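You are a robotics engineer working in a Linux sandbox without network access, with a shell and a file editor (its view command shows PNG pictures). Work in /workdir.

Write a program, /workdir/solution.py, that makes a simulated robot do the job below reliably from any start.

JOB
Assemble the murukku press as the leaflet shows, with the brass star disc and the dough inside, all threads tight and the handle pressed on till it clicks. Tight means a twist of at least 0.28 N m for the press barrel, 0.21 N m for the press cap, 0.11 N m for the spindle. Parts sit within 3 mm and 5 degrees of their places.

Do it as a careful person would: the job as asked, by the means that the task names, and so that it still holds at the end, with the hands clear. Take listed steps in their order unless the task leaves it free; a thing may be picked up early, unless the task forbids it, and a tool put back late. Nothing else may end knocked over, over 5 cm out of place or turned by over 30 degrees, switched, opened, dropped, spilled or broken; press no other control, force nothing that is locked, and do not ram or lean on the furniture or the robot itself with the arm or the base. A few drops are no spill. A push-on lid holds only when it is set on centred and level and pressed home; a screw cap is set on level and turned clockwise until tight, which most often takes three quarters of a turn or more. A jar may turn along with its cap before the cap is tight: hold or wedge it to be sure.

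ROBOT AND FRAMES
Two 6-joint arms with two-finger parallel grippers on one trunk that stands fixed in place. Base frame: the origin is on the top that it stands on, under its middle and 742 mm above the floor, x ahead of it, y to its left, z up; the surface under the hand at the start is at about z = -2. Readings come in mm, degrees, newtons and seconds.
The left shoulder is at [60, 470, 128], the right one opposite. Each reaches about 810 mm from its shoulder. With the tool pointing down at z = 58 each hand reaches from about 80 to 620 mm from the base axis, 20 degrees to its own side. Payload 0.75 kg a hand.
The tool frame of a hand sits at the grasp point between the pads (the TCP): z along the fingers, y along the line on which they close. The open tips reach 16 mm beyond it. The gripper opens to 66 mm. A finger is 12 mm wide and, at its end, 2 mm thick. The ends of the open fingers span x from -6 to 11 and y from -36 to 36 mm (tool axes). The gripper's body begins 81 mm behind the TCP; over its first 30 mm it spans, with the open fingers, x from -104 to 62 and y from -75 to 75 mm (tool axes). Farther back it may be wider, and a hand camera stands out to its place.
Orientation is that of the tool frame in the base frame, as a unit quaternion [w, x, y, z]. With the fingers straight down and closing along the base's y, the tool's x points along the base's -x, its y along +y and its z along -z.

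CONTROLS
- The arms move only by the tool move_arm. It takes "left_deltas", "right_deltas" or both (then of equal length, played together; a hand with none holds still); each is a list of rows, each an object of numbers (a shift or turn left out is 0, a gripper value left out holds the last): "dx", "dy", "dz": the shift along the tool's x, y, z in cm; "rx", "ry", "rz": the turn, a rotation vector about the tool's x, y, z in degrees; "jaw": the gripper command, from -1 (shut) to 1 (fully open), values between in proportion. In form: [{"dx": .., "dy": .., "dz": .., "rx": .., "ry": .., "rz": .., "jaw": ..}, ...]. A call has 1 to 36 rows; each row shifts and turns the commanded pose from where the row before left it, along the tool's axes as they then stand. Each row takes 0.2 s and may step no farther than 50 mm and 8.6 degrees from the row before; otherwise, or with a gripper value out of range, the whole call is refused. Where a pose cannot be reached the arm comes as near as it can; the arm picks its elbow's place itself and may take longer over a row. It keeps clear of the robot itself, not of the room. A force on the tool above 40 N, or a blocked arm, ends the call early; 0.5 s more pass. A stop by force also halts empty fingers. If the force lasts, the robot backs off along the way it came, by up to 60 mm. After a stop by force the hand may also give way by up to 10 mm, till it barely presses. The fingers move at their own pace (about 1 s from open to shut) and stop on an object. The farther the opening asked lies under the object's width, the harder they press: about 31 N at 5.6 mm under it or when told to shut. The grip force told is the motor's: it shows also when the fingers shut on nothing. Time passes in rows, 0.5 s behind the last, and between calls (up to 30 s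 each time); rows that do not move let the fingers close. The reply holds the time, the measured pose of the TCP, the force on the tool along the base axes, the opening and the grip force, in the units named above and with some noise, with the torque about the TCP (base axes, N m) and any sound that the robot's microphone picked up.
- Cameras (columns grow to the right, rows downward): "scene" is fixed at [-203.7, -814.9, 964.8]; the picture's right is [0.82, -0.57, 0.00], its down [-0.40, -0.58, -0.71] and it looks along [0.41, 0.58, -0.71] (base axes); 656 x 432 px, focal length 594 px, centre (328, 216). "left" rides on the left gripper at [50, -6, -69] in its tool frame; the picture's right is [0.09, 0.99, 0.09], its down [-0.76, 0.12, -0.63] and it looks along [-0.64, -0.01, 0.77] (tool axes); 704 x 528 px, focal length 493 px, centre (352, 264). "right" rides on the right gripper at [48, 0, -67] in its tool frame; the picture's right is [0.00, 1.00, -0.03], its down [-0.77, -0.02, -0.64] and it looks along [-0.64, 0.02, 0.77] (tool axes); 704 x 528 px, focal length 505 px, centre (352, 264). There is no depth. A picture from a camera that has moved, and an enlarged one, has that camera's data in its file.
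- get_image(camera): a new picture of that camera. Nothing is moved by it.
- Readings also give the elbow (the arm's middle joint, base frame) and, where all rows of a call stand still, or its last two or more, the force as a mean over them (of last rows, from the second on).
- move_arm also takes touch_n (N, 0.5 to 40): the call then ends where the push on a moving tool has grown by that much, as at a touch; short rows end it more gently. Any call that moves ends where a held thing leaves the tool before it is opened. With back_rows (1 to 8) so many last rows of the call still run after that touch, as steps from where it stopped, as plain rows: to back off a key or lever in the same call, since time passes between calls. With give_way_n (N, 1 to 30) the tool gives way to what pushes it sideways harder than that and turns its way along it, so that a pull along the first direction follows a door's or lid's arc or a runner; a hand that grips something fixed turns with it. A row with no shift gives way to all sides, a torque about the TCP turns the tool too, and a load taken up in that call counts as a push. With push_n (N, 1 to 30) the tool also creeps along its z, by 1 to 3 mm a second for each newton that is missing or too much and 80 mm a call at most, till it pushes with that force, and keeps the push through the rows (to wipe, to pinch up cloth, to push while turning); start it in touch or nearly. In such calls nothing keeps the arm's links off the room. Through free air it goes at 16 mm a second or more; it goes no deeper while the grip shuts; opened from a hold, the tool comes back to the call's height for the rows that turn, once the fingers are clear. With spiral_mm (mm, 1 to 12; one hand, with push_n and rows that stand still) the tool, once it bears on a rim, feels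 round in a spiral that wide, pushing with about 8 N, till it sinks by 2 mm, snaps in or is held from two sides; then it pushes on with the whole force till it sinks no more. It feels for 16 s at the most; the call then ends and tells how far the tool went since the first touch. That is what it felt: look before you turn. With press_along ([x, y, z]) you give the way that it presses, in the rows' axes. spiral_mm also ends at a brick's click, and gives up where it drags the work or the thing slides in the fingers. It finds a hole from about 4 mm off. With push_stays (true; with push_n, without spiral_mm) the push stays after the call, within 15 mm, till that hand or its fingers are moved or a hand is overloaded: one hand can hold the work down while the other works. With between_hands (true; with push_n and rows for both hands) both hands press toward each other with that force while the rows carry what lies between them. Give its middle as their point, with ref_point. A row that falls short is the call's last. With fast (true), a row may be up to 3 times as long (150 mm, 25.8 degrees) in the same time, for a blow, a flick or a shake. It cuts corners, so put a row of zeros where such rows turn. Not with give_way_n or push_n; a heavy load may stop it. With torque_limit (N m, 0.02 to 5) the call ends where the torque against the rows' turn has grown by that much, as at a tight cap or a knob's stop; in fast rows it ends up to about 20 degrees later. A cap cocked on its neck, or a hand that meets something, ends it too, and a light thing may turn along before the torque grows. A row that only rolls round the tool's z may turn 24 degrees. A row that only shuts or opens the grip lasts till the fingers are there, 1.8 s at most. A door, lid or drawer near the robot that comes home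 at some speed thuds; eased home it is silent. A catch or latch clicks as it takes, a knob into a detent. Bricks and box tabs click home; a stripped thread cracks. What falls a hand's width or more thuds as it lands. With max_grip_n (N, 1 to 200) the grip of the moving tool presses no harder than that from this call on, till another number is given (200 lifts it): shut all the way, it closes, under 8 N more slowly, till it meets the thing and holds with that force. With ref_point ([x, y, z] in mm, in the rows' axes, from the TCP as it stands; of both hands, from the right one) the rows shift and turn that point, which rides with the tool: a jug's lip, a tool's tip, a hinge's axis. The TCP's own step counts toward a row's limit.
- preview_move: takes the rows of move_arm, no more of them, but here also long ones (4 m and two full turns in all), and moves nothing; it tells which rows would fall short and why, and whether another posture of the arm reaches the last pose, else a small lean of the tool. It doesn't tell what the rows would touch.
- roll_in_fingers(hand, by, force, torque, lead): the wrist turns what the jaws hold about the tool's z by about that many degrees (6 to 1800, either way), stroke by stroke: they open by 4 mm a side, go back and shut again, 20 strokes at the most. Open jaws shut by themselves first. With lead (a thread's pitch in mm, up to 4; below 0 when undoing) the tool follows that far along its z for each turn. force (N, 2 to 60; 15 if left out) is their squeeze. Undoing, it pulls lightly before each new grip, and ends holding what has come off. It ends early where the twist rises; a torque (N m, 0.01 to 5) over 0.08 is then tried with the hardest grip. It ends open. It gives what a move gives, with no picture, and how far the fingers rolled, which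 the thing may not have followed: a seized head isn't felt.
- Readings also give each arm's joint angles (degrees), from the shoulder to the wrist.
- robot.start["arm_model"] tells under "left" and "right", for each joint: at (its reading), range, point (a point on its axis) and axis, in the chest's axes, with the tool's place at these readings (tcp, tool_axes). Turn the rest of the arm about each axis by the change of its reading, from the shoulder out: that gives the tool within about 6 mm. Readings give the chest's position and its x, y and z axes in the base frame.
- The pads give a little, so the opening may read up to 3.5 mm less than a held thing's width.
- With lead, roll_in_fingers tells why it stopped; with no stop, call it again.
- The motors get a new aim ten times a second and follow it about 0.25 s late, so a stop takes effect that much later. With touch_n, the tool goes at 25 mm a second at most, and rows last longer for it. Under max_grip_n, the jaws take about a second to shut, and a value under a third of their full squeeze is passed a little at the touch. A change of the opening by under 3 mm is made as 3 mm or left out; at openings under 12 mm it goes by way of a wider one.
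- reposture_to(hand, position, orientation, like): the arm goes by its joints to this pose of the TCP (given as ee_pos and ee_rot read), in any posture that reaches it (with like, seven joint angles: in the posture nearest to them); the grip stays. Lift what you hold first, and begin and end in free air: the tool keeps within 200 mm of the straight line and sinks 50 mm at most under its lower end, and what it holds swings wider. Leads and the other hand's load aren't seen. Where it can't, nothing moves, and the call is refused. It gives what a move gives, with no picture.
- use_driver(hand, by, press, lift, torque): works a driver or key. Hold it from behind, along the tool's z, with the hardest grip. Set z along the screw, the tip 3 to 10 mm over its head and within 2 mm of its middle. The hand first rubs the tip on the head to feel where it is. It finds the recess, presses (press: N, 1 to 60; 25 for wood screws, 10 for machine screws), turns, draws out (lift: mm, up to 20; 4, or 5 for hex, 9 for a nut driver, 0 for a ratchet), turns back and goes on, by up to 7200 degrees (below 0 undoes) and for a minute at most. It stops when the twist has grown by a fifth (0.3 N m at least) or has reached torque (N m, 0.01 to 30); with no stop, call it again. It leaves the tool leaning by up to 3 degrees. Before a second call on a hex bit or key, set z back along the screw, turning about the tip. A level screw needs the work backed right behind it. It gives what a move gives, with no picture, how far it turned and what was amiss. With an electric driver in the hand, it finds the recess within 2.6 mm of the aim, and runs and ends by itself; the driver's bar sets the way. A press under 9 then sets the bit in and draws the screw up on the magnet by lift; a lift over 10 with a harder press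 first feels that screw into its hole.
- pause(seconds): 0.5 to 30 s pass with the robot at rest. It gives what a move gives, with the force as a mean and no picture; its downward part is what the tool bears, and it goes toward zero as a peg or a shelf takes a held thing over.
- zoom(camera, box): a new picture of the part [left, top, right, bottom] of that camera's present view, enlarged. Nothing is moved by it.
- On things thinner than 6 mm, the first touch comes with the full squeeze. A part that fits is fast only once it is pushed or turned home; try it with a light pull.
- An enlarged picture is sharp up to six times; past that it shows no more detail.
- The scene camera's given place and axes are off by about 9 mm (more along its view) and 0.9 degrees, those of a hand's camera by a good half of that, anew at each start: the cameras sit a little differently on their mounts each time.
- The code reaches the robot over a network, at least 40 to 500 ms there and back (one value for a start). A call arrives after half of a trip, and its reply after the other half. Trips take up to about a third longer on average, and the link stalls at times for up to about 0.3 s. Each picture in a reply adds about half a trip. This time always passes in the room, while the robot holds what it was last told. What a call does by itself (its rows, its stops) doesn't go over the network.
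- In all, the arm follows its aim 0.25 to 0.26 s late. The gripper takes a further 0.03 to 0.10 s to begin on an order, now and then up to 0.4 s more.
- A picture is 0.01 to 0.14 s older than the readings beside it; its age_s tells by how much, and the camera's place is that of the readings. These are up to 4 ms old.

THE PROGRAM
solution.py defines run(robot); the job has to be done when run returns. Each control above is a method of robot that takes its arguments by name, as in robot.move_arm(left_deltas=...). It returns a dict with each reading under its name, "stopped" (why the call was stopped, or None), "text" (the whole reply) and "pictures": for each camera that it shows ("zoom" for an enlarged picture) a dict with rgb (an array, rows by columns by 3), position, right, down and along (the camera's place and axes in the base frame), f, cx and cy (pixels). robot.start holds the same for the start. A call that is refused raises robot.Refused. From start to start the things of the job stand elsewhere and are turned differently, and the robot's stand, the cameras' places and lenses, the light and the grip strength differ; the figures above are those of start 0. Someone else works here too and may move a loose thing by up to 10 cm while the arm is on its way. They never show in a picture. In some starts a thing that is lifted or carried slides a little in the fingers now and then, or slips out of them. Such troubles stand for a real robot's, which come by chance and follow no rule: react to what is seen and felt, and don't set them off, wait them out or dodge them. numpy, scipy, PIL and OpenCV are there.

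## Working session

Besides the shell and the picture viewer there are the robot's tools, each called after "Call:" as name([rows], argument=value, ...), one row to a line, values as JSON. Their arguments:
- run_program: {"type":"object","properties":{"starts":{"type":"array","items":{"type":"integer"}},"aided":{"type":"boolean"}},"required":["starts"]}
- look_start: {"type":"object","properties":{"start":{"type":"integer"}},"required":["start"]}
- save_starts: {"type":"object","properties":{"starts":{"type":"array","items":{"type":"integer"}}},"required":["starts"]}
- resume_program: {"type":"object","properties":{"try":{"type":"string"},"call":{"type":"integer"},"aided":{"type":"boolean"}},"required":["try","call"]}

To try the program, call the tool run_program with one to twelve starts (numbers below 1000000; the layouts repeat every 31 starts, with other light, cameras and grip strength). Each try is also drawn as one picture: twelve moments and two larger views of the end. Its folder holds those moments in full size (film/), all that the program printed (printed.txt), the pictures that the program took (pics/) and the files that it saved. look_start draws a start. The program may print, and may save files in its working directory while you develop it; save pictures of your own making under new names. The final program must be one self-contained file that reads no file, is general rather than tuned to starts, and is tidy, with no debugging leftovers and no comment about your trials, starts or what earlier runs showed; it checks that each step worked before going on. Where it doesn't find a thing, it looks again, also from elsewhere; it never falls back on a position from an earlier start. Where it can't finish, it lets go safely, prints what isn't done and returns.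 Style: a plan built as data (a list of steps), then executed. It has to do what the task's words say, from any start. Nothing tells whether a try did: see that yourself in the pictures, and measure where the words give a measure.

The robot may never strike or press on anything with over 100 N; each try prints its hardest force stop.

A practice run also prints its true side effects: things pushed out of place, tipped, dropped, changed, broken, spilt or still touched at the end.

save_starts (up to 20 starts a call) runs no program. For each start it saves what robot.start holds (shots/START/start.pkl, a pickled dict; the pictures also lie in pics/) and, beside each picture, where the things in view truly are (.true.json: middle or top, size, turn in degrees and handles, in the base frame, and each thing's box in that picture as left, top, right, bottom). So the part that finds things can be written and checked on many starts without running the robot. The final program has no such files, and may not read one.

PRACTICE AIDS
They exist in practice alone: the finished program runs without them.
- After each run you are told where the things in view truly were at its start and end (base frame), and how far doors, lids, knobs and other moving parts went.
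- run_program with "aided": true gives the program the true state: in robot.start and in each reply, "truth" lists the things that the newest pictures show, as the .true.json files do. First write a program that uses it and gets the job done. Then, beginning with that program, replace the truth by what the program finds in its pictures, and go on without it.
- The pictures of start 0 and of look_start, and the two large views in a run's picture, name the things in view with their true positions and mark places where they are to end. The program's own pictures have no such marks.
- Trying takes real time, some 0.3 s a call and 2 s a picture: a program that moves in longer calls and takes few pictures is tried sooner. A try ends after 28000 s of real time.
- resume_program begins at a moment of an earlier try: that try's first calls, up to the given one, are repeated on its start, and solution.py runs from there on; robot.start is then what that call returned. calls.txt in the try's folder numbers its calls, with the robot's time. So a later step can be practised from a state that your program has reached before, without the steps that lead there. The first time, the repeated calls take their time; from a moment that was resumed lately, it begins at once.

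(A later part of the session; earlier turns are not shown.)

```bash
cd /workdir && wc -l src/*.py && cat src/g_rig.py src/h_steps.py src/i_plan.py
```

```text
  121 src/a_head.py
  239 src/b_shapes.py
  233 src/c_vision.py
  395 src/d_arm.py
  225 src/e_world.py
   45 src/f_site.py
  198 src/g_rig.py
  210 src/h_steps.py
   63 src/i_plan.py
   42 src/kin0.py
   90 src/vis0.py
 1861 total


# ------------------------------------------------ looking, carrying, grasping

# Views for the left hand, mirrored for the right: TCP, heading, lean ahead, lean aside.
SURVEY = [((270, 270, 230), 0, -15, 0), ((300, 400, 200), -90, 0, 0), ((310, 170, 200), 80, 0, 0),
          ((190, 300, 170), -10, 12, 20), ((340, 240, 190), -130, 0, -15), ((230, 90, 200), -40, -10, -15),
          ((300, 130, 170), -95, 8, 15)]
PARKED = ((240, 340, 210), -40)
CLEARANCE, BERTH = 15.0, 24.0       # kept above and beside the things on the way
TRAY_HEIGHT = 15.0
FARTHEST_VIEW = 380.0               # the leaflet stands behind the trays
HOLDER = [radius * toward(a) + 33 * UP for radius in (8, 18) for a in range(0, 360, 30)]


class Rig:
    """The two arms and what they know."""

    def __init__(self, robot):
        self.left, self.right = self.arms = [Arm(robot, "left"), Arm(robot, "right")]
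        self.world = World(self.arms)
        self.overview = [arm.adopt(Picture(robot.start["pictures"][arm.side])) for arm in self.arms]
        self.room = None
        self.working = None

    def mirrored(self, arm, at, heading, ahead=0, aside=0):
        side = 1 if arm is self.left else -1
        return pointing_down(np.multiply(at, (1, side, 1)), side * heading) @ pose(turn=(side * aside, -ahead, 0))

    def employ(self, arm):
        """Let this arm work next, with the other one out of its way."""
        if self.working not in (None, arm):
            self.travel(self.working, self.mirrored(self.working, *PARKED))
        self.working = arm
        return arm

    def travel(self, arm, target):
        """Go to target, or as near above it as is clear, rising and leaning no more than the way requires."""
        headroom = self.world.headroom(BERTH, floor=self.world.table + TRAY_HEIGHT)
        cloud = np.concatenate([hand_cloud(arm.opening)] + ([arm.load.cloud] if arm.load else []))

        def lowest_clear(T):
            return T[2, 3] + CLEARANCE - headroom(apply(T, cloud))

        poses = [arm.tool] + arm.line_to(arm.eased(target), 25)
        heights = np.array([lowest_clear(arm.eased(at_height(T, lowest_clear(T)))) for T in poses])
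        for end in (0, -1):
            heights[end] = max(heights[end], poses[end][2, 3])
        heights = np.minimum(np.maximum.accumulate(heights), np.maximum.accumulate(heights[::-1])[::-1])
        path = poses[:1]
        for T, height in zip(poses[1:] + poses[-1:], np.r_[np.maximum(heights[:-1], heights[1:]), heights[-1]]):
            climb = np.linspace(path[-1][2, 3], height, int(np.ceil(abs(height - path[-1][2, 3]) / 12 - 0.2)) + 1)
            path += [at_height(path[-1], z) for z in climb[1:]] + [at_height(T, height)]
        arm.follow([arm.eased(T) for T in path[1:]])

    def vantage(self, arm, part, T):
        """A pose near T and no lower, from which the camera sees the part past fingers and load."""
        placed, scale = self.world.current[part].pose, self.world.scale
        frame = arm.adopt(copy(self.overview[self.arms.index(arm)]))
        hidden = self.world.hider(frame, part)
        if arm.load:
            frame.block(apply(arm.tool, arm.load.cloud))

        def merit(view):
            frame.camera = view @ arm.camera_mount
            points = part.outline(apply(inverse(placed), frame.eye) / scale, True)[0] * scale
            in_view = frame.shows(frame.project(apply(placed, points * (1.1, 1.1, 1))))
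            detour = np.linalg.norm(view[:3, 3] - T[:3, 3]) + 0.3 * flat_distance(view[:3, 3], arm.tool[:3, 3])
            return np.mean(in_view & ~hidden(apply(placed, points))) - detour / 500

        ahead, aside = toward(heading_of(T)), toward(heading_of(T) + 90)
        views = [arm.eased(pose(y * aside - x * ahead + z * UP) @ T)
                 for x in range(-15, 76, 15) for y in range(-100, 101, 25) for z in (0, 30)]
        return next((view for view in sorted(views, key=merit, reverse=True) if self.may_go(arm, view)), T)

    @staticmethod
    def may_go(arm, T):
        return flat_distance(T[:3, 3], (0, 0)) > MAST_BERTH - 10 and arm.reaches(T)

    def sees(self, arm, part):
        """Take a picture, and tell whether it shows the part anywhere."""
        return part in self.world.observe(arm.look(), [part])

    def find(self, arm, part, T):
        """Look at the part from near T, and round about if it is not there; returns how far it has moved."""
        believed = self.world.current[part].at
        self.travel(arm, self.vantage(arm, part, T))
        if not self.sees(arm, part):
            self.search(arm, part, believed)
        return flat_distance(believed, self.world.current[part].at)

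    def search(self, arm, part, centre):
        out, height = arm.outward(centre), max(arm.tool[2, 3], self.world.table + 170)
        places = [centre] + [centre + 110 * toward(out + a) for a in (90, -90, 180, 0)]
        for place, turn in product(places, (0, 70, -70)):
            view = arm.eased(at_height(pointing_down(place - 110 * toward(out + turn), out + turn), height))
            if self.may_go(arm, view) and view[0, 3] < FARTHEST_VIEW and tilt_of(view) > 155:
                self.travel(arm, view)
                if self.sees(arm, part):
                    return
        raise Failure(f"the {part.name} is not to be seen")

    def grasp_pose(self, arm, part, grip):
        """Of the ways to take the part, the one with room round the hand and little effort."""
        world = self.world
        hand = hand_cloud(grip.opening(world.scale))
        headrooms = {berth: world.headroom(berth, but=part) for berth in np.arange(CELL, BERTH + 1, CELL)}

        def cost(T):
            return arm.effort(T) + CELL * sum(room(apply(T, hand)) < berth for berth, room in headrooms.items())

        grasp = min(grip.tool_poses(world.current[part].pose, world.scale), key=cost)
        if not arm.reaches(grasp):
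            raise Failure(f"the {part.name} is out of the {arm.side} hand's reach")
        return grasp

    def hover(self, arm, part, T):
        """Go above T, and make sure that the part is still there."""
        self.travel(arm, T)
        if self.world.misses(arm.look(), part):
            raise Failure(f"the {part.name} has been moved")

    def reach_round(self, arm, part, grasp, within):
        """Bring the open fingers down round a part."""
        self.hover(arm, part, grasp)
        arm.settle(at_height(grasp, arm.tool[2, 3]), within=(1.5, 3.0, 1.2))
        arm.move(raised(grasp, 2), 6)
        arm.settle(grasp, within=within)

    def close_on(self, arm, part, grip):
        if grip.force < 10:
            arm.set_opening(self.world.scale * grip.width - 2.5, grip.force)
        arm.set_opening(0, grip.force)
        if not grip.fits(arm.opening, self.world.scale):
            raise Failure(f"the fingers have missed the {part.name}")

    def arm_for(self, part, grip):
        """The nearest arm that can take the part to the press; the left one gets there only leaning."""
        arms = self.arms if grip.lean else [self.right]
        return min(arms, key=lambda arm: flat_distance(arm.shoulder, self.world.current[part].at))

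    def pick(self, part, grip):
        """Take the part; returns the arm that holds it."""
        world = self.world
        for _ in range(4):
            top = world.top_of(part)
            arm = self.employ(self.arm_for(part, grip))
            arm.set_opening(grip.opening(world.scale))
            above = at_height(self.grasp_pose(arm, part, grip), top[2] + FINGERTIP[2] + CLEARANCE + 10)
            if self.find(arm, part, above) < 6:
                break
        self.reach_round(arm, part, self.grasp_pose(arm, part, grip), (0.7, min(1.2, part.height / 5), 0.6))
        self.close_on(arm, part, grip)
        placed = world.current.pop(part).pose
        world.mounted.pop(part, None)
        arm.load = Load(part, grip, world.scale, inverse(arm.tool) @ placed, placed)
        return arm

    def release(self, arm, grip):
        if arm.load:
            placed = arm.tool @ arm.load.pose
            self.world.expect(arm.load.part, placed, placed[2, 3] - self.world.table, LOOSE)
            arm.load = None
        arm.set_opening(grip.opening(self.world.scale))
        arm.relax()

    def put_down(self, arm, placed):
        """Set the load down at this pose."""
        T = placed @ inverse(arm.load.pose)
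        self.travel(arm, T)
        arm.move(raised(T, 3), 6)
        arm.dip(arm.load.foot, arm.tool[2, 3] - T[2, 3], 0)
        self.release(arm, arm.load.grip)

    def recover(self):
        """After a failure: stop pressing, and note a load that has slipped out."""
        arm, world = self.working, self.world
        arm.relax()
        load = arm.load
        if load and not load.grip.fits(arm.opening, world.scale):
            arm.load = None
            world.expect(load.part, pose((*apply(arm.tool, load.foot)[:2], world.table)), 0.0, LOOSE)

    def inspect(self, part, height, axis):
        """Look at a part that should now top the press at this height; returns how much higher it is."""
        world = self.world
        world.mounted[part] = height
        world.expect_press(axis)
        self.look_at_press(self.right, part)
        return world.current[part].at[2] - world.table - world.scale * height

    def look_at_press(self, arm, part):
        self.employ(arm)
        for _ in range(3):
            top = max((self.world.top_of(other) for other in self.world.mounted), key=lambda point: point[2])
            if self.find(arm, part, pointing_down(top + (FINGERTIP[2] + 25) * UP, arm.outward(top))) < 12:
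                return
            self.world.expect_press(self.world.current[part].at)


# --------------------------------------------------------------------- steps

GRIPS = {
    TRIPOD: Grip(68.5, 7.2, 11, tuple(a for a in range(0, 360, 15) if 20 < a % 120 < 100),
                 ahead=3.2, aside=32.5, lean=20),
    DISC: Grip(0.3, 55.0, 12, lean=13),
    BARREL: Grip(63.0, 56.0, 12, lean=20),
    DOUGH: Grip(43.0, 43.0, 12, lean=27, force=4.0),
    PISTON: Grip(11.0, 17.8, 8),
    CAP: Grip(16.0, 27.9, 20, range(30, 360, 60), ahead=0.5),
    SPINDLE: Grip(71.0, 23.6, 20, ahead=0.5),
    HANDLE: Grip(3.0, 21.4, 20, range(0, 360, 180), ahead=3.2),
}
FEELING = [np.zeros(3)] * 2 + [radius * toward(a + 25 * radius) for radius in (1.2, 2.4) for a in range(0, 360, 60)]


@dataclass(frozen=True)
class Joint:
    """How a part goes onto the press; heights are above the table, at scale 1."""
    part: Part
    base: Part          # the part on or in whose mouth it is set
    entry: float        # it has found the mouth once it has sunk this far; 0 if that cannot be felt
    depth: float        # how far it is lowered before it is let go
    loose: float        # its height once it is let go
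    home: float         # its height in the finished press
    play: float = 2.0   # how far it may be from these heights
    pitch: float = 0.0
    tight: float = 0.0  # N m


def find_parts(rig):
    """Find all parts, and calibrate the arms on them."""
    world = rig.world

    def missing():
        return [part for part in PARTS if part not in world.current]

    for arm in rig.arms:
        rig.employ(arm)
        for view in SURVEY:
            arm.move(rig.mirrored(arm, *view))
            rig.overview.append(arm.look())
            world.observe(rig.overview[-1], missing())
    for picture in rig.overview:
        picture.camera = nudged(picture.arm.camera_at(picture.q)[0], picture.slack)
        world.observe(picture, missing())
    if missing():
        raise Failure("not to be seen: " + ", ".join(part.name for part in missing()))
    world.fixtures = world.current[SPINDLE].at + HOLDER
    rig.room = table_room(world, rig.overview)


def stand_tripod(rig, joints):
    """Stand the tripod where the arms reach the joints with ease."""
    world = rig.world
    reaches = []
    for joint in joints:
        grip, seat = GRIPS[joint.part], pose((0, 0, world.table + world.scale * (joint.loose + joint.depth)))
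        arm = rig.left if grip.lean else rig.right
        reaches.append((arm, arm.reach_with(grip.tool_poses(seat @ spun(-grip.headings[0]), world.scale)[0])))
    arm = rig.working if rig.working.load else rig.pick(TRIPOD, GRIPS[TRIPOD])
    site = best_site(world, rig.room, reaches)
    site = min((site @ spun(a) for a in (0, 120, 240)), key=lambda T: arm.effort(T @ inverse(arm.load.pose)))
    rig.put_down(arm, site)
    rig.inspect(TRIPOD, 0.0, site[:3, 3])
    if flat_distance(world.current[TRIPOD].at, site[:3, 3]) > 8 or tilt_of(world.current[TRIPOD].pose) > 2:
        raise Failure("the tripod does not stand where it should")


def offer(rig, arm, joint):
    """Bring the load to the mouth of its base, and feel it in."""
    world, load = rig.world, arm.load

    def aimed(shift=0):
        mouth = world.top_of(joint.base)
        return load.tool_for(mouth + shift, arm.outward(mouth))

    def sunk():
        return world.top_of(joint.base)[2] - apply(arm.tool, load.foot)[2]

    for _ in range(3):
        if rig.find(arm, joint.base, raised(aimed(), CLEARANCE)) < 12:
            break
        world.expect_press(world.current[joint.base].at)
    rig.hover(arm, joint.base, aimed())
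    depth, felt = world.scale * joint.depth, []
    for shift in FEELING:
        for _ in range(3):
            foot = load.foot
            arm.move(raised(aimed(shift), 5), 5)
            arm.settle(aimed(shift), foot, (0.5, 1.5, 0.8), above=3.0)
            arm.look()
            if np.linalg.norm(load.foot - foot) < 0.8:
                break
        arm.dip(load.foot, min(depth, joint.entry + 2) - sunk(), 2.0 if depth else 0.0)
        felt.append(sunk())
        if not joint.entry or sunk() > joint.entry + min(0, np.median(felt) + 0.8):
            if depth > sunk() + 2:
                arm.move(raised(aimed(shift), -depth), 3, touching=True)
            return
    raise Failure(f"the {joint.part.name} does not find its place on the {joint.base.name}")


def sits_right(rig, joint):
    proud = rig.inspect(joint.part, joint.loose, rig.world.top_of(joint.base))
    level = tilt_of(rig.world.current[joint.part].pose) < 5
    return level and joint.home - joint.loose - joint.play < proud < joint.play


def set_on(rig, joint):
    """Take a part from where it lies, set it on the press and let go."""
    world, part, grip = rig.world, joint.part, GRIPS[joint.part]
    if part in world.mounted and sits_right(rig, joint):
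        return
    if not rig.working.load:
        arm = rig.arm_for(part, grip)
        if all(sighting.picture.arm is not arm for sighting in world.current[joint.base].sightings):
            rig.look_at_press(arm, joint.base)
        rig.pick(part, grip)
    offer(rig, rig.working, joint)
    rig.release(rig.working, grip)
    if not sits_right(rig, joint):
        raise Failure(f"the {part.name} does not sit right")


def turn_to_stop(arm, tight, friction):
    """Turn clockwise as far as the wrist goes; returns True once the twist is well over tight."""
    step = 28
    while arm.rolled + step < ROLL_RANGE:
        arm.roll(step, 15)
        twist = arm.twist() - friction
        if twist > 1.3 * tight and arm.twist(0.6) - friction > 1.3 * tight:
            return True
        step = 7 if twist > 0.7 * tight else 28
    return False


def screw_home(rig, joint):
    """Screw a part on, stroke by stroke, until it is tight."""
    world, part, arm = rig.world, joint.part, rig.employ(rig.right)
    grip = replace(GRIPS[part], ahead=0.0, lean=0.0)
    if not world.current[part].sightings:
        rig.look_at_press(arm, part)
    axis, yaw = world.current[part].at, bearing(world.current[part].pose[:3, 0])
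    height, home = axis[2], world.table + world.scale * joint.home

    def wound_back():
        """The grasp that leaves the wrist the longest stroke, and the wrist's turn in it."""
        grasps = grip.tool_poses(pose((*axis[:2], height), (0, 0, yaw)), world.scale)
        turns = [(T, arm.handedness * q[5]) for T in grasps if (q := arm.joints_for(T)) is not None]
        if not turns:
            raise Failure("the press is out of reach")
        return min(turns, key=lambda option: (option[1] + ROLL_RANGE - 6) % 360)

    arm.set_opening(grip.opening(world.scale))
    rig.reach_round(arm, part, wound_back()[0], (0.8, 1.2, 0.8))
    arm.roll(-3, 3)
    arm.roll(3, 3)
    friction = max(0.0, arm.twist(0.6))
    world.expect_press(axis)
    for _ in range(int(1.5 * max(0, height - home) / joint.pitch) + 3):
        rig.close_on(arm, part, grip)
        start, first, free = arm.rolled, arm.tool[:3, 3], arm.aim - arm.drive * arm.lag
        arm.command([free + share * arm.pressing(5.0) for share in (0.5, 1)])
        tight = turn_to_stop(arm, joint.tight, friction)
        axis, yaw = (first + arm.tool[:3, 3]) / 2, heading_of(arm.tool) - grip.headings[0]
        height = max(home, height - joint.pitch * (arm.rolled - start) / 360)
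        arm.relax()
        rig.release(arm, grip)
        if tight:
            break
        grasp, turn = wound_back()
        arm.roll(turn - arm.rolled, 20)
        arm.settle(grasp, within=(1.2, 1.5, 1.0))
    proud = rig.inspect(part, joint.home, axis)
    if not tight or proud > joint.play:
        raise Failure(f"the {part.name} is not screwed home")


def press_home(rig, joint):
    """Press on the middle of a part with the shut fingers, harder and harder until it clicks."""
    world, part, arm = rig.world, joint.part, rig.employ(rig.right)
    if not world.current[part].sightings:
        rig.look_at_press(arm, part)
    top = world.top_of(part)
    T = pointing_down(top, arm.outward(top)) @ pose(-FINGERTIP)
    arm.set_opening(0)
    for forces in ((8, 12, 16, 20), (10, 28), (10, 38)):
        if arm.clicked:
            break
        rig.hover(arm, part, T)
        arm.move(raised(T, 5), 5)
        arm.settle(T, within=(0.8, 1.5, 0.8), above=3.0)
        arm.dip(FINGERTIP, arm.tool[2, 3] - T[2, 3] + 1, 3.0)
        with suppress(Stopped):
            for force in forces:
                upright = arm.joints_for(at_height(T, arm.tool[2, 3]), arm.q)
                arm.command([upright - arm.sag + arm.pressing(force) - arm.lag * ELBOW] * 3)
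                if arm.clicked:
                    break
        arm.relax()
    proud = rig.inspect(part, joint.home, top)
    if not arm.clicked or proud > joint.play:
        raise Failure(f"the {part.name} has not clicked home")


def clear_hands(rig):
    rig.employ(None)


# ---------------------------------------------------------------------- plan

DISC_JOINT = Joint(DISC, TRIPOD, entry=0, depth=0, loose=65.25, home=65.25, play=3.5)
BARREL_JOINT = Joint(BARREL, TRIPOD, entry=0.6, depth=2, loose=74.5, home=68.3, pitch=2.0, tight=0.28)
DOUGH_JOINT = Joint(DOUGH, BARREL, entry=6, depth=39, loose=68.1, home=68.1, play=14.0)
PISTON_JOINT = Joint(PISTON, BARREL, entry=4, depth=24, loose=126.5, home=126.5, play=4.0)
CAP_JOINT = Joint(CAP, BARREL, entry=0, depth=0.5, loose=153.0, home=147.5, pitch=2.0, tight=0.21)
SPINDLE_JOINT = Joint(SPINDLE, CAP, entry=3, depth=6, loose=168.0, home=151.3, pitch=5.0, tight=0.11)
HANDLE_JOINT = Joint(HANDLE, SPINDLE, entry=3, depth=9, loose=238.3, home=237.3)

PLAN = [
    ("find the parts", find_parts),
    ("stand the tripod within reach", stand_tripod, (BARREL_JOINT, HANDLE_JOINT)),
    ("lay the star disc into the ring", set_on, DISC_JOINT),
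    ("set the barrel into the ring", set_on, BARREL_JOINT),
    ("screw the barrel tight", screw_home, BARREL_JOINT),
    ("put the dough into the barrel", set_on, DOUGH_JOINT),
    ("lay the piston on the dough", set_on, PISTON_JOINT),
    ("set the cap on the barrel", set_on, CAP_JOINT),
    ("screw the cap tight", screw_home, CAP_JOINT),
    ("set the spindle into the cap", set_on, SPINDLE_JOINT),
    ("screw the spindle tight", screw_home, SPINDLE_JOINT),
    ("set the handle on the spindle", set_on, HANDLE_JOINT),
    ("press the handle on till it clicks", press_home, HANDLE_JOINT),
    ("take the hands clear", clear_hands),
]
ATTEMPTS = 4


def carry_out(robot, rig, name, action, *arguments):
    """Try a step until its own check passes; returns whether it did."""
    for _ in range(ATTEMPTS):
        try:
            action(rig, *arguments)
            return True
        except (Failure, robot.Refused) as trouble:
            print(f"{name}: {trouble}")
        with suppress(Failure, robot.Refused):
            rig.recover()
    return False


def give_up(robot, rig):
    """Put back what is held, and take the hands clear."""
    arm = rig.working
    with suppress(Failure, robot.Refused):
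        if arm.load:
            rig.put_down(arm, arm.load.source)
    with suppress(Failure, robot.Refused):
        arm.set_opening(FULL_OPENING)
        clear_hands(rig)


def run(robot):
    rig = Rig(robot)
    for number, step in enumerate(PLAN):
        if not carry_out(robot, rig, *step):
            give_up(robot, rig)
            print("Not done: " + "; ".join(name for name, *_ in PLAN[number:]))
            return
    print("The press is assembled.")
```

```bash
cd /workdir && cat src/d_arm.py src/e_world.py
```

```text
# ---------------------------------------------------------------------- arms

JOINTS = [0, 1, 3, 4, 5, 6]                                     # the readings that are real joints
FRICTION_LAG = np.array([0.10, 0.9, 0.45, 0.15, 0.25, 0.15])    # how far each joint trails its aim
JERK = np.array([0.03, 0.08, 0.06, 0.25, 0.3, 0.15])            # how far each joint may miss a small step
STIFFNESS = np.array([0.75, 4.6, 4.0, 1.36, 0.65, 0.24])        # N m per degree
SHOULDER, ELBOW, ROLL = np.eye(6)[[1, 2, 5]]
ROLL_RANGE = 171.0
SPAN = 535.0    # from shoulder to wrist; beyond it the joints' friction reads as a force near the robot's limit
# Expected size of an arm's errors: joint offsets, base shift and tilt, camera shift and turn.
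ERROR_SPREAD = np.array([1.5, 0.5, 0.6, 3, 3, 3, 5, 5, 2, 0.25, 0.25, 0.3, 0.2, 0.3, 0.2, 0.2, 0.2])


@dataclass(frozen=True)
class Grip:
    """How a part is held; lengths on the part are at scale 1."""
    level: float                            # height of the fingers' ends on the part
    width: float
    spare: float                            # how much wider the fingers open round it
    headings: tuple = range(0, 360, 15)     # those that suit the part's shape
    ahead: float = 2.5                      # place of the part's axis along the tool's x
    aside: float = 0.0                      # how far beside its axis the part is taken
    lean: float = 0.0                       # how far the fingers point ahead, for more reach
    force: float = 200.0

    def opening(self, scale):
        return min(FULL_OPENING, scale * self.width + self.spare)

    def fits(self, opening, scale):
        return 0.8 * scale * self.width - 3 < opening < 1.15 * scale * self.width + 1

    def tool_poses(self, placed, scale):
        hand = pose(turn=(0, -self.lean, 0)) @ pose((-self.ahead, 0, -FINGERTIP[2]))
        return [placed @ spun(heading) @ pointing_down((0, scale * self.aside, scale * self.level), facing) @ hand
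                for heading in self.headings for facing in ((0, 180) if self.aside else (0,))]


@dataclass(eq=False)
class Load:
    """A part in the fingers."""
    part: Part
    grip: Grip
    scale: float
    pose: np.ndarray        # in the tool frame
    source: np.ndarray      # where it was taken from

    @property
    def foot(self):
        return self.pose[:3, 3]

    @property
    def cloud(self):
        return apply(self.pose, self.scale * self.part.cloud)

    def shape(self, opening):
        """What the part looks like between fingers this far apart."""
        if self.part is DOUGH:
            across, squash = self.pose[1, :3], 1 - opening / (self.scale * self.grip.width)
            return replace(DOUGH, warp=np.eye(3) - np.clip(squash, 0, 0.3) * np.outer(across, across))
        return BARE_SPINDLE if self.part is SPINDLE else self.part

    def tool_for(self, at, heading):
        """The tool pose that holds the part upright at this point."""
        T = inverse(self.pose)
        return pose(at) @ spun(heading - heading_of(T)) @ T


class Arm:
    """One arm: its calibrated kinematics, and moves that make up for its soft joints."""

    def __init__(self, robot, side):
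        self.robot, self.side = robot, side
        model = robot.start["arm_model"][side]
        chest = np.array(robot.start["chest position"], float)
        self.home = np.array(model["at"], float)[JOINTS]
        self.limits = np.array(model["range"], float)[JOINTS]
        self.hinges = np.array(model["point"], float)[JOINTS] + chest
        self.axes = unit(np.array(model["axis"], float)[JOINTS])
        self.home_pose = pose_from_axes(model["tcp"] + chest, model["tool_axes"])
        self.shoulder = self.hinges[1]
        self.wrist = apply(inverse(self.home_pose), self.hinges[4])
        self.handedness = np.sign(self.axes[5] @ self.home_pose[:3, 2])
        self.errors = np.zeros(len(ERROR_SPREAD))
        self.aim = self.home.copy()     # the joint angles last commanded
        self.commanded = self.home_pose
        self.sag = np.zeros(6)          # how far each joint rests beside its aim
        self.lag = FRICTION_LAG.copy()
        self.stuck = np.zeros(6, bool)
        self.drive = np.zeros(6)        # the way that each joint was last driven
        self.load = None
        self.clicked = False
        self.take_readings(robot.start)
        picture = Picture(robot.start["pictures"][side])
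        self.mount = fit_camera_mount(picture, inverse(self.tool) @ picture.camera, self.opening)

    # kinematics

    def chain(self, q):
        """Tool pose, hinge axes and hinge points at the joint angles q."""
        T, axes, hinges = np.eye(4), [], []
        for axis, hinge, angle in zip(self.axes, self.hinges, q - self.home):
            axes.append(T[:3, :3] @ axis)
            hinges.append(apply(T, hinge))
            turn = pose(turn=axis * angle)
            turn[:3, 3] = hinge - turn[:3, :3] @ hinge
            T = T @ turn
        return T @ self.home_pose, np.array(axes), np.array(hinges)

    def true_chain(self, q):
        """The same for readings q, corrected by the calibration."""
        foot = self.hinges[0]
        base = pose(foot + self.errors[6:9], (*self.errors[9:11], 0)) @ pose(-foot)
        T, axes, hinges = self.chain(q + self.errors[:6])
        return base @ T, axes @ base[:3, :3].T, apply(base, hinges)

    @property
    def tool(self):
        return self.true_chain(self.q)[0]

    @property
    def rolled(self):
        """How far the wrist stands turned clockwise, seen from above."""
        return self.handedness * self.q[5]

    @property
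    def camera_mount(self):
        return pose(FINGERTIP + self.errors[11:14], self.errors[14:17]) @ pose(-FINGERTIP) @ self.mount

    def camera_at(self, q):
        """The camera's pose, and how it is nudged by each of the arm's errors."""
        tool, axes, hinges = self.true_chain(q)
        camera = tool @ self.camera_mount
        eye, tool_axes = camera[:3, 3], tool[:3, :3].T
        return camera, np.hstack([
            hinge_steps(axes, hinges, eye), slide_steps(np.eye(3)), hinge_steps(np.eye(3)[:2], hinges[0], eye),
            slide_steps(tool_axes), hinge_steps(tool_axes, apply(tool, FINGERTIP), eye)])

    def span(self, T):
        return np.linalg.norm(apply(T, self.wrist) - self.shoulder)

    def eased(self, target):
        """The target, leaned about the fingertips as far as the arm needs to reach it with ease."""
        axis = toward(self.outward(target[:3, 3]) - 90)
        for lean in range(45):
            T = nudged(target @ pose(FINGERTIP), np.r_[0, 0, 0, lean * axis]) @ pose(-FINGERTIP)
            if self.span(T) < SPAN or tilt_of(T) < 135:
                break
        return T

    def joints_for(self, target, q=None):
        """Readings at which the tool truly is at target; None if it is out of reach."""
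        if q is None:
            out = self.outward(target[:3, 3])
            q = np.array([out * self.axes[0][2], 15, 80, 0, 85, self.handedness * wrapped(out - heading_of(target))])
        for _ in range(25):
            T, axes, hinges = self.true_chain(q)
            miss = difference(target, T)
            if abs(miss).max() < 1e-3:
                inside = np.all(q > self.limits[:, 0] + (2, 2, 12, 2, 2, 2)) and np.all(q < self.limits[:, 1] - 1.5)
                return q if inside else None
            step = np.linalg.lstsq(hinge_steps(axes, hinges, T[:3, 3]), miss, rcond=None)[0]
            q = q + step * min(1, 20 / abs(step).max())
        return None

    def reaches(self, target):
        return self.joints_for(target) is not None

    def reach_with(self, T):
        """How far from the shoulder the origin may lie for this tool pose, which heads along x."""
        ahead, _, height = apply(T, self.wrist)
        return np.sqrt(SPAN ** 2 - (height - self.shoulder[2]) ** 2) - ahead

    def effort(self, T):
        """How awkward a tool pose is, by stretch and wrist turning."""
        q = self.joints_for(T)
        if q is None or abs(q[5]) > ROLL_RANGE - 20:
            return np.inf
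        return max(0, self.span(T) + 15 - SPAN) / 2 + abs(q[5] - self.q[5]) / 50 + abs(q[5]) / 40

    def outward(self, point):
        """The heading at which the wrist is unrolled above this point."""
        return bearing(point - self.shoulder)

    # readings

    def take_readings(self, reply):
        self.reply = reply
        w, x, y, z = self.reading("ee_rot")
        told = pose(self.reading("ee_pos"), Rotation.from_quat([x, y, z, w]).as_rotvec(degrees=True))
        q = self.reading("joint angles")[JOINTS]
        T, axes, hinges = self.chain(q)
        trust = np.array([0.5, 0.5, 0.5, 0.8, 0.8, 0.8])
        rows = np.r_[hinge_steps(axes, hinges, T[:3, 3]) * trust[:, None], np.eye(6)]
        self.q = q + np.linalg.lstsq(rows, np.r_[difference(told, T) * trust, np.zeros(6)], rcond=None)[0]
        self.opening = float(self.reading("opening"))
        self.clicked |= bool(re.search(r"heard:.*(snap|click)", reply["text"]))
        return reply

    def reading(self, name):
        return np.array(self.reply[f"{self.side}_{name}"], float)

    # moves

    def send(self, rows, **options):
        self.take_readings(self.robot.move_arm(**{f"{self.side}_deltas": rows}, **options))
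        if self.reply["stopped"]:
            self.aim, self.commanded, self.drive = self.q.copy(), self.chain(self.q)[0], np.zeros(6)
            raise Stopped(self.reply["stopped"])

    def command(self, aims):
        """Send the joints these aims, one after the other."""
        rows = []
        for aim in aims:
            goal = self.chain(aim)[0]
            step = difference(inverse(self.commanded) @ goal, np.eye(4))
            count = int(max(np.linalg.norm(step[:3]) / 48, np.linalg.norm(step[3:]) / 8.4)) + 1
            for left in range(count, 0, -1):
                rows.append(self.row(difference(inverse(self.commanded) @ goal, np.eye(4)) / left))
        self.aim = aims[-1]
        for first in range(0, len(rows), 36):
            self.send(rows[first:first + 36])

    def row(self, step):
        """A row for this step in the tool's axes, rounded as the robot rounds it."""
        values = np.round(np.r_[step[:3] / 10, step[3:]], 2)
        self.commanded = self.commanded @ pose(values[:3] * 10, values[3:])
        return dict(zip(("dx", "dy", "dz", "rx", "ry", "rz"), map(float, values)))

    def follow(self, poses, touching=False):
        """Take the tool through the poses, each joint's aim leading it by its friction lag."""
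        path = [self.q]
        for T in poses:
            path.append(self.joints_for(T, path[-1]))
            if path[-1] is None:
                raise Failure(f"the {self.side} hand cannot reach {np.round(T[:3, 3])}")
        aims = []
        for last, q in zip(path, path[1:]):
            self.drive = np.clip(self.drive + (q - last) / 0.1, -1, 1)
            count = int(abs(q[2] - last[2]) / np.interp(q[2], (50, 80), (3, 10))) + 1
            aims.extend(np.linspace(last, q, count + 1)[1:] - self.sag + self.drive * self.lag)
        self.command(aims)
        if not touching:
            self.learn(0.8 * np.clip(path[-1] - self.q, -3, 3))

    def learn(self, short):
        """From now on lead the joints by so much more, as long as they keep their direction."""
        lag = np.clip(self.lag + 0.5 * short * self.drive, 0.6 * FRICTION_LAG, 1.6 * FRICTION_LAG)
        self.sag -= short - (lag - self.lag) * self.drive
        self.lag = lag

    def line_to(self, target, pace):
        """Poses along a straight move, pace mm apart, with the wrist rolling within its range."""
        start = self.tool
        goal = self.joints_for(target)
        if goal is None:
            raise Failure(f"the {self.side} hand cannot reach {np.round(target[:3, 3])}")
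        roll = self.handedness * (goal[5] - self.q[5])
        step = difference(target @ spun(-roll), start)
        count = int(max(np.linalg.norm(step[:3]) / pace, np.linalg.norm(step[3:] + roll * start[:3, 2]) / 7)) + 1
        shares = np.cumsum(np.r_[0.4, np.ones(count - 1), 0.4, 0.2])
        return [nudged(start, share * step) @ spun(share * roll) for share in shares / shares[-1]]

    def move(self, target, pace=30.0, touching=False):
        self.follow(self.line_to(target, pace), touching)

    def settle(self, target, point=FINGERTIP, within=(0.5, 1.0, 0.8), above=0.0):
        """Bring a point of the tool to its place, within (sideways mm, height mm, degrees).

        With above, it stays that much higher, where the shoulder alone would swing it to its place.
        """
        care = 1 / np.array([within[0], within[0], within[1], within[2], within[2], 2.0])
        held_up = 0
        for attempt in range(25):
            T, axes, hinges = self.true_chain(self.q)
            rates = hinge_steps(axes, hinges, apply(T, point))
            beside_swing = np.diag(care)
            beside_swing[:2, 2] = -care[:2] * rates[:2, 1] / rates[2, 1]
            miss = beside_swing @ difference(target @ pose(point), T @ pose(point))
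            miss[2] += care[2] * above
            if max(np.hypot(*miss[:2]), abs(miss[2]), np.hypot(*miss[3:5])) < max(1, attempt / 10):
                return
            held_up = held_up + 1 if miss[2] < -1 - 1.5 * care[2] else 0
            if held_up > 3 or np.any(abs(self.aim + self.sag - self.q) > 2 * FRICTION_LAG + 3 / STIFFNESS.clip(2)):
                break
            self.jog(self.fewest_joints_step(beside_swing @ rates, miss))
        self.relax()

    def jog(self, step):
        """Move some joints a little; one that turns back first takes up its lag."""
        before, way = self.q, np.sign(step)
        drive = np.where(way, way, self.drive.clip(-0.7, 0.7))
        stride = np.where(self.stuck, way * np.maximum(abs(step) / 2, 0.2 * FRICTION_LAG), 0.8 * step)
        change = (drive - self.drive) * self.lag + stride
        self.drive = drive
        self.command([self.aim + change / 2, self.aim + change])
        self.stuck = (self.q - before) * way < np.minimum(0.06, abs(step) / 2)
        self.learn(0.7 * (self.aim - self.q + self.sag - drive * self.lag) * abs(way) * ~self.stuck)

    @staticmethod
    def fewest_joints_step(rates, miss):
        """A joint step that cancels miss; joints move in jerks, so it spares those it can."""
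        jerk = np.square(rates * JERK).sum(0)
        best = np.inf, None
        for used in product((False, True), repeat=6):
            used = np.array(used)
            step = np.zeros(6)
            step[used] = np.linalg.lstsq(rates[:, used], miss, rcond=None)[0]
            left = np.square(rates @ step - miss).sum()
            if left < max(0.6, 0.2 * miss @ miss):
                best = min(best, (left + jerk[used].sum(), step), key=lambda option: option[0])
        return best[1]

    def dip(self, point, depth, force):
        """Lower a point of the tool by the shoulder alone, the elbow braced against what it meets."""
< truncated lines 315-324 >
...oulder and elbow have to lead for the tool to press down with force."""
        T, axes, hinges = self.true_chain(self.q)
        torques = np.cross(axes, (T[:3, 3] - hinges) / 1000) @ (-force * UP)
        return (torques / STIFFNESS + np.sign(torques) * self.lag) * (SHOULDER + ELBOW)

    def relax(self):
        """Stop pressing on anything."""
        self.drive = np.zeros(6)
        self.command([self.q - self.sag] * 2)

    def roll(self, angle, pace):
        """Turn the wrist alone, clockwise as seen from above."""
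        count = int(abs(angle) / pace) + 1
        rows = [self.row(np.r_[np.zeros(5), angle / count]) for _ in range(count)]
        self.aim = self.aim + self.handedness * count * rows[0]["rz"] * ROLL
        self.drive[5] = self.handedness * np.sign(angle)
        self.send(rows)

    def twist(self, seconds=0.0):
        """The wrist's clockwise torque, friction included; as a mean if it is given some time."""
        if seconds:
            self.take_readings(self.robot.pause(seconds=seconds))
        return -float(self.reading("ft_torque") @ self.chain(self.q)[0][:3, 2])

    def set_opening(self, opening, force=200.0):
        """Move the fingers, and wait until they are there or squeeze something."""
        jaw = float(np.clip(2 * opening / FULL_OPENING - 1, -1, 1))
        for _ in range(5):
            with suppress(Stopped):
                self.send([{"jaw": jaw}, {"jaw": jaw}], max_grip_n=force)
            squeezing = self.opening > opening and self.reading("grip_force") > min(10, 0.7 * force)
            if squeezing or abs(self.opening - opening) < 3:
                return

    # the camera

    def look(self):
        """A new picture, in which the load is measured and masked out."""
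        picture = self.adopt(Picture(self.robot.get_image(camera=self.side)["pictures"][self.side]))
        if self.load:
            self.measure_load(picture)
            picture.block(apply(self.tool, self.load.cloud))
        return picture

    def adopt(self, picture):
        """Give a picture the camera's present pose, and mask the fingers out."""
        picture.arm, picture.q, picture.slack = self, self.q.copy(), np.zeros(6)
        picture.camera, picture.blocked = self.camera_at(self.q)[0], np.zeros_like(picture.blocked)
        fingers = picture.camera @ inverse(self.mount)
        for side in (1, -1):
            picture.block(apply(fingers, np.r_[finger_section(self.opening, side, 0),
                                               finger_section(self.opening, side, 60)]))
        return picture

    def measure_load(self, picture):
        """Refit the load's pose in the fingers."""
        load, spread = self.load, (2, 0.6, 2, 2, 2, 5)
        shape = load.shape(self.opening)
        camera, picture.camera = picture.camera, self.camera_mount
        best = fit_outline(picture, shape.outline, load.pose, load.scale, spread, (8, 5, 3.5, 3.5))
        for swing, ahead, down in product((0, 7, -7), (0, 5, -5), (0, 5, 10)):
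            if best and best.quality > SURE_FIT:
                break
            slide = pose(FINGERTIP + (ahead, 0, down), (0, swing, 0)) @ pose(-FINGERTIP)
            fit = fit_part(picture, shape, slide @ load.pose, load.scale, spread)
            if fit and (best is None or fit.quality > best.quality + 0.03):
                best = fit
        picture.camera = camera
        if best and best.quality > GOOD_FIT - 0.04:
            load.pose = best.pose


# --------------------------------------------------------------------- world

PICTURE_SLACK = np.array([0.3, 0.3, 0.3, 0.06, 0.06, 0.06])     # what the arm's model leaves unexplained
SIGHTING_SLACK = np.array([0.2, 0.3, 0.3, 0.003])               # model errors: height, tilts, size
LAID_OUT, SEATED, LOOSE = (0.5, 0.1), (0.8, 0.3), (4.0, 4.0)    # slack of a part's height and lean
MOVED_COST = 50.0
CELL = 4.0


@dataclass(eq=False)
class Placement:
    """A part during a time in which it stays put."""
    part: Part
    pose: np.ndarray
    rest: float             # expected height above the table
    slack: tuple            # how far its height and its lean may be from that
    sightings: list = field(default_factory=list)

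    @property
    def at(self):
        return self.pose[:3, 3]


class World:
    """Estimates the parts' poses, their scale, the table's height and the arms' errors together."""

    def __init__(self, arms):
        self.arms = arms
        self.table, self.scale = -4.0, 1.0
        self.placements = []
        self.current = {}
        self.mounted = {}                   # the parts of the press, and their heights at scale 1
        self.fixtures = np.zeros((0, 3))    # points on other things that stand in the way
        self.cost = 0.0

    def expect(self, part, T, rest, slack):
        """Begin a new placement of the part."""
        self.current[part] = Placement(part, T, rest, slack)
        self.placements = [p for p in self.placements if p.sightings or p in self.current.values()]
        self.placements.append(self.current[part])
        return self.current[part]

    def expect_press(self, axis):
        """The press has been handled, and stands near this point now."""
        for part, height in self.mounted.items():
            rest = self.scale * height
            topmost = part is list(self.mounted)[-1]
            self.expect(part, pose((*axis[:2], self.table + rest)), rest, LOOSE if topmost else SEATED)

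    def top_of(self, part):
        return apply(self.current[part].pose, self.scale * part.height * UP)

    def headroom(self, berth, but=None, floor=-1000.0):
        """A function that tells how far some points are above the floor and all things within berth."""
        def cells(points):
            return tuple(np.clip(np.round(points[:, :2] / CELL) + 200, 0, 399).astype(int).T)

        things = np.concatenate([self.fixtures] + [
            apply(placement.pose @ spun(turn), self.scale * part.cloud)
            for part, placement in self.current.items() if part is not but
            for turn in ((0, 40, 80) if part is TRIPOD and not placement.sightings else (0,))])
        tops = np.full((400, 400), floor)
        np.maximum.at(tops, cells(things), things[:, 2])
        tops = cv2.dilate(tops, cv2.getStructuringElement(cv2.MORPH_ELLIPSE, [2 * round(berth / CELL) + 1] * 2))
        return lambda points: np.min(points[:, 2] - tops[cells(points)])

    def hider(self, picture, part):
        """A test for the points that the other parts hide in the picture."""
        def hidden(points):
            covered = np.zeros(len(points), bool)
            for other in self.current.values():
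                if other.part is not part:
                    into = np.diag([1 / self.scale] * 3 + [1]) @ inverse(other.pose)
                    covered |= other.part.hides(apply(into, points), apply(into, picture.eye))
            return covered
        return hidden

    def spot(self, picture, part, guess, radius, expected=False):
        """The part's sighting within radius of guess, or None.

        A part that is expected there may also be in shade, mostly hidden, higher, lower or tilted.
        """
        hidden, best, shape, guesses = self.hider(picture, part), None, part, [guess]
        if expected:
            shape = replace(part, colour="any")
            guesses += [raised(guess, height) for height in (5, -5, 10)]
            guesses += [nudged(guess, np.r_[0, 0, 0, 11 * toward(a)]) for a in range(0, 360, 60)]
        places = (place for T in guesses
                  for place in likely_places(picture, shape, T, self.scale, radius, 1 if radius <= 30 else 3, hidden))
        for place in places:
            for farther in (0, -0.04, 0.04, -0.08, 0.08):
                start = pose(farther * (place[:3, 3] + part.height * UP - picture.eye)) @ place
                fit = fit_part(picture, part, start, self.scale, (10, 10, 10, 2, 2, 10), hidden)
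                in_view = fit.in_view / (max(0.5, fit.exposed) if expected else 1) if fit else 0
                if in_view > 0.55 and (best is None or fit.quality > best.quality):
                    best = fit
                if in_view < 0.45 or not 0.45 < fit.quality < SURE_FIT:
                    break
            if expected and best and best.quality > SURE_FIT:
                break
        return best if best and best.quality > GOOD_FIT else None

    def misses(self, picture, part):
        """Whether the picture shows the part's place without the part."""
        fit = fit_outline(picture, lambda eye: part.outline(eye, True), self.current[part].pose, self.scale,
                          (2, 2, 2, 1, 1, 1), (12, 8, 5, 3.5), self.hider(picture, part))
        return fit is not None and len(fit.points) > 30 and fit.quality < 0.45

    def observe(self, picture, wanted=()):
        """Find the known parts near their places and the wanted ones anywhere; returns those seen."""
        sightings = {}
        for part in PARTS:
            known = self.current.get(part)
            if known and any(sighting.picture is picture for sighting in known.sightings):
                continue
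            sighting = known and self.spot(picture, part, known.pose, 30, part in wanted)
            if not sighting and part in wanted:
                rest = known.rest if known else part.rest
                sighting = self.spot(picture, part, pose((300, 0, self.table + rest)), 510)
                if sighting:
                    self.expect(part, sighting.pose, rest, LOOSE if known else LAID_OUT)
            if sighting:
                sightings[part] = sighting
        picture.shed()
        self.record(sightings)
        return sightings

    def record(self, sightings):
        """Take in one picture's sightings; one that contradicts the rest marks a moved part."""
        for part, sighting in sightings.items():
            self.current[part].sightings.append(sighting)
        allowed, suspects = self.cost + MOVED_COST + 10 * len(sightings), list(sightings)
        while suspects and self.adjust() > allowed:
            part = min(suspects, key=self.cost_without_newest)
            suspects.remove(part)
            old = self.current[part]
            self.expect(part, sightings[part].pose, old.rest, LOOSE).sightings.append(old.sightings.pop())
            if not suspects:
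                self.adjust()

    def cost_without_newest(self, part):
        sightings = self.current[part].sightings
        newest = sightings.pop()
        cost = self.adjust()
        sightings.append(newest)
        return cost

    def adjust(self):
        """Bundle adjustment over all sightings; returns the remaining cost."""
        pictures = list(dict.fromkeys(s.picture for p in self.placements for s in p.sightings))
        slots, size = {}, 2
        for owner in [*self.arms, *self.placements, *pictures]:
            width = len(ERROR_SPREAD) if isinstance(owner, Arm) else 6
            slots[owner] = np.arange(size, size + width)
            size += width
        for _ in range(8):
            normal, pull, cost = np.zeros((size, size)), np.zeros(size), 0.0
            for columns, jacobian, miss in self.conditions(slots, pictures):
                normal[np.ix_(columns, columns)] += jacobian.T @ jacobian
                pull[columns] += jacobian.T @ miss
                cost += miss @ miss
            step = np.linalg.solve(normal + 1e-4 * np.eye(size), pull)
            self.table += step[0]
            self.scale += step[1]
            for arm in self.arms:
                arm.errors = arm.errors + step[slots[arm]]
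            for placement in self.placements:
                placement.pose = nudged(placement.pose, step[slots[placement]])
            for picture in pictures:
                picture.slack = picture.slack + step[slots[picture]]
            self.cost = cost - step @ pull
            if step @ pull < 0.5:
                break
        for picture in pictures:
            picture.camera = nudged(picture.arm.camera_at(picture.q)[0], picture.slack)
        return self.cost

    def conditions(self, slots, pictures):
        """Weighted linear conditions (columns, jacobian, miss) on a step of all unknowns."""
        def prior(columns, miss, spread):
            return columns, np.diag(1 / np.asarray(spread, float)), np.asarray(miss) / spread

        yield prior([0, 1], [-4 - self.table, 1 - self.scale], (6, 0.06))
        for arm in self.arms:
            yield prior(slots[arm], -arm.errors, ERROR_SPREAD)
        camera_steps = {}
        for picture in pictures:
            camera, camera_steps[picture] = picture.arm.camera_at(picture.q)
            picture.camera = nudged(camera, picture.slack)
            yield prior(slots[picture], -picture.slack, PICTURE_SLACK)
        for placement in self.placements:
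            own = slots[placement]
            height, lean = placement.slack
            lean = max(lean, 1.0) if placement.part is SPINDLE else lean
            yield prior(own[3:], np.cross(placement.pose[:3, 2], UP) / RAD, (lean, lean, 30))
            gap = self.table + placement.rest - placement.at[2]
            yield [0, own[2]], np.array([[-1.0, 1.0]]) / height, np.array([gap]) / height
            for sighting in placement.sightings:
                picture = sighting.picture
                by_part, by_camera, by_scale, miss = self.edge_conditions(placement, sighting)
                yield (np.r_[own, slots[picture], slots[picture.arm], 1],
                       np.c_[by_part, by_camera, by_camera @ camera_steps[picture], by_scale], miss)

    def edge_conditions(self, placement, sighting):
        """A sighting's edges boiled down to seven conditions, allowing for model errors."""
        picture, root = sighting.picture, np.sqrt(sighting.weights)[:, None]
        points = self.facing_like(placement, sighting)
        miss = ((sighting.uv - picture.project(points)) * sighting.normals).sum(1) * root[:, 0]
        rate = picture.edge_gradient(points, sighting.normals) * root

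        def about(origin):
            return np.c_[rate, np.cross(points - origin, rate) * RAD, ((points - origin) * rate).sum(1)]

        by_part, by_camera, central = about(placement.at), -about(picture.eye), about(points.mean(0))
        basis = np.linalg.qr(central)[0].T
        errors = basis @ central[:, [2, 3, 4, 6]] * SIGHTING_SLACK
        whiten = np.linalg.solve(np.linalg.cholesky(np.eye(7) + errors @ errors.T), basis)
        return whiten @ by_part[:, :6], whiten @ by_camera[:, :6], whiten @ by_part[:, 6] / self.scale, whiten @ miss

    def facing_like(self, placement, sighting):
        """The sighting's points on the placed part, turned by its symmetry to face as they did."""
        turn = bearing(placement.pose[:3, :3].T @ sighting.pose[:3, 0])
        if placement.part.period:
            turn -= wrapped(turn, placement.part.period)
        return apply(placement.pose @ spun(turn), self.scale * sighting.points)
```

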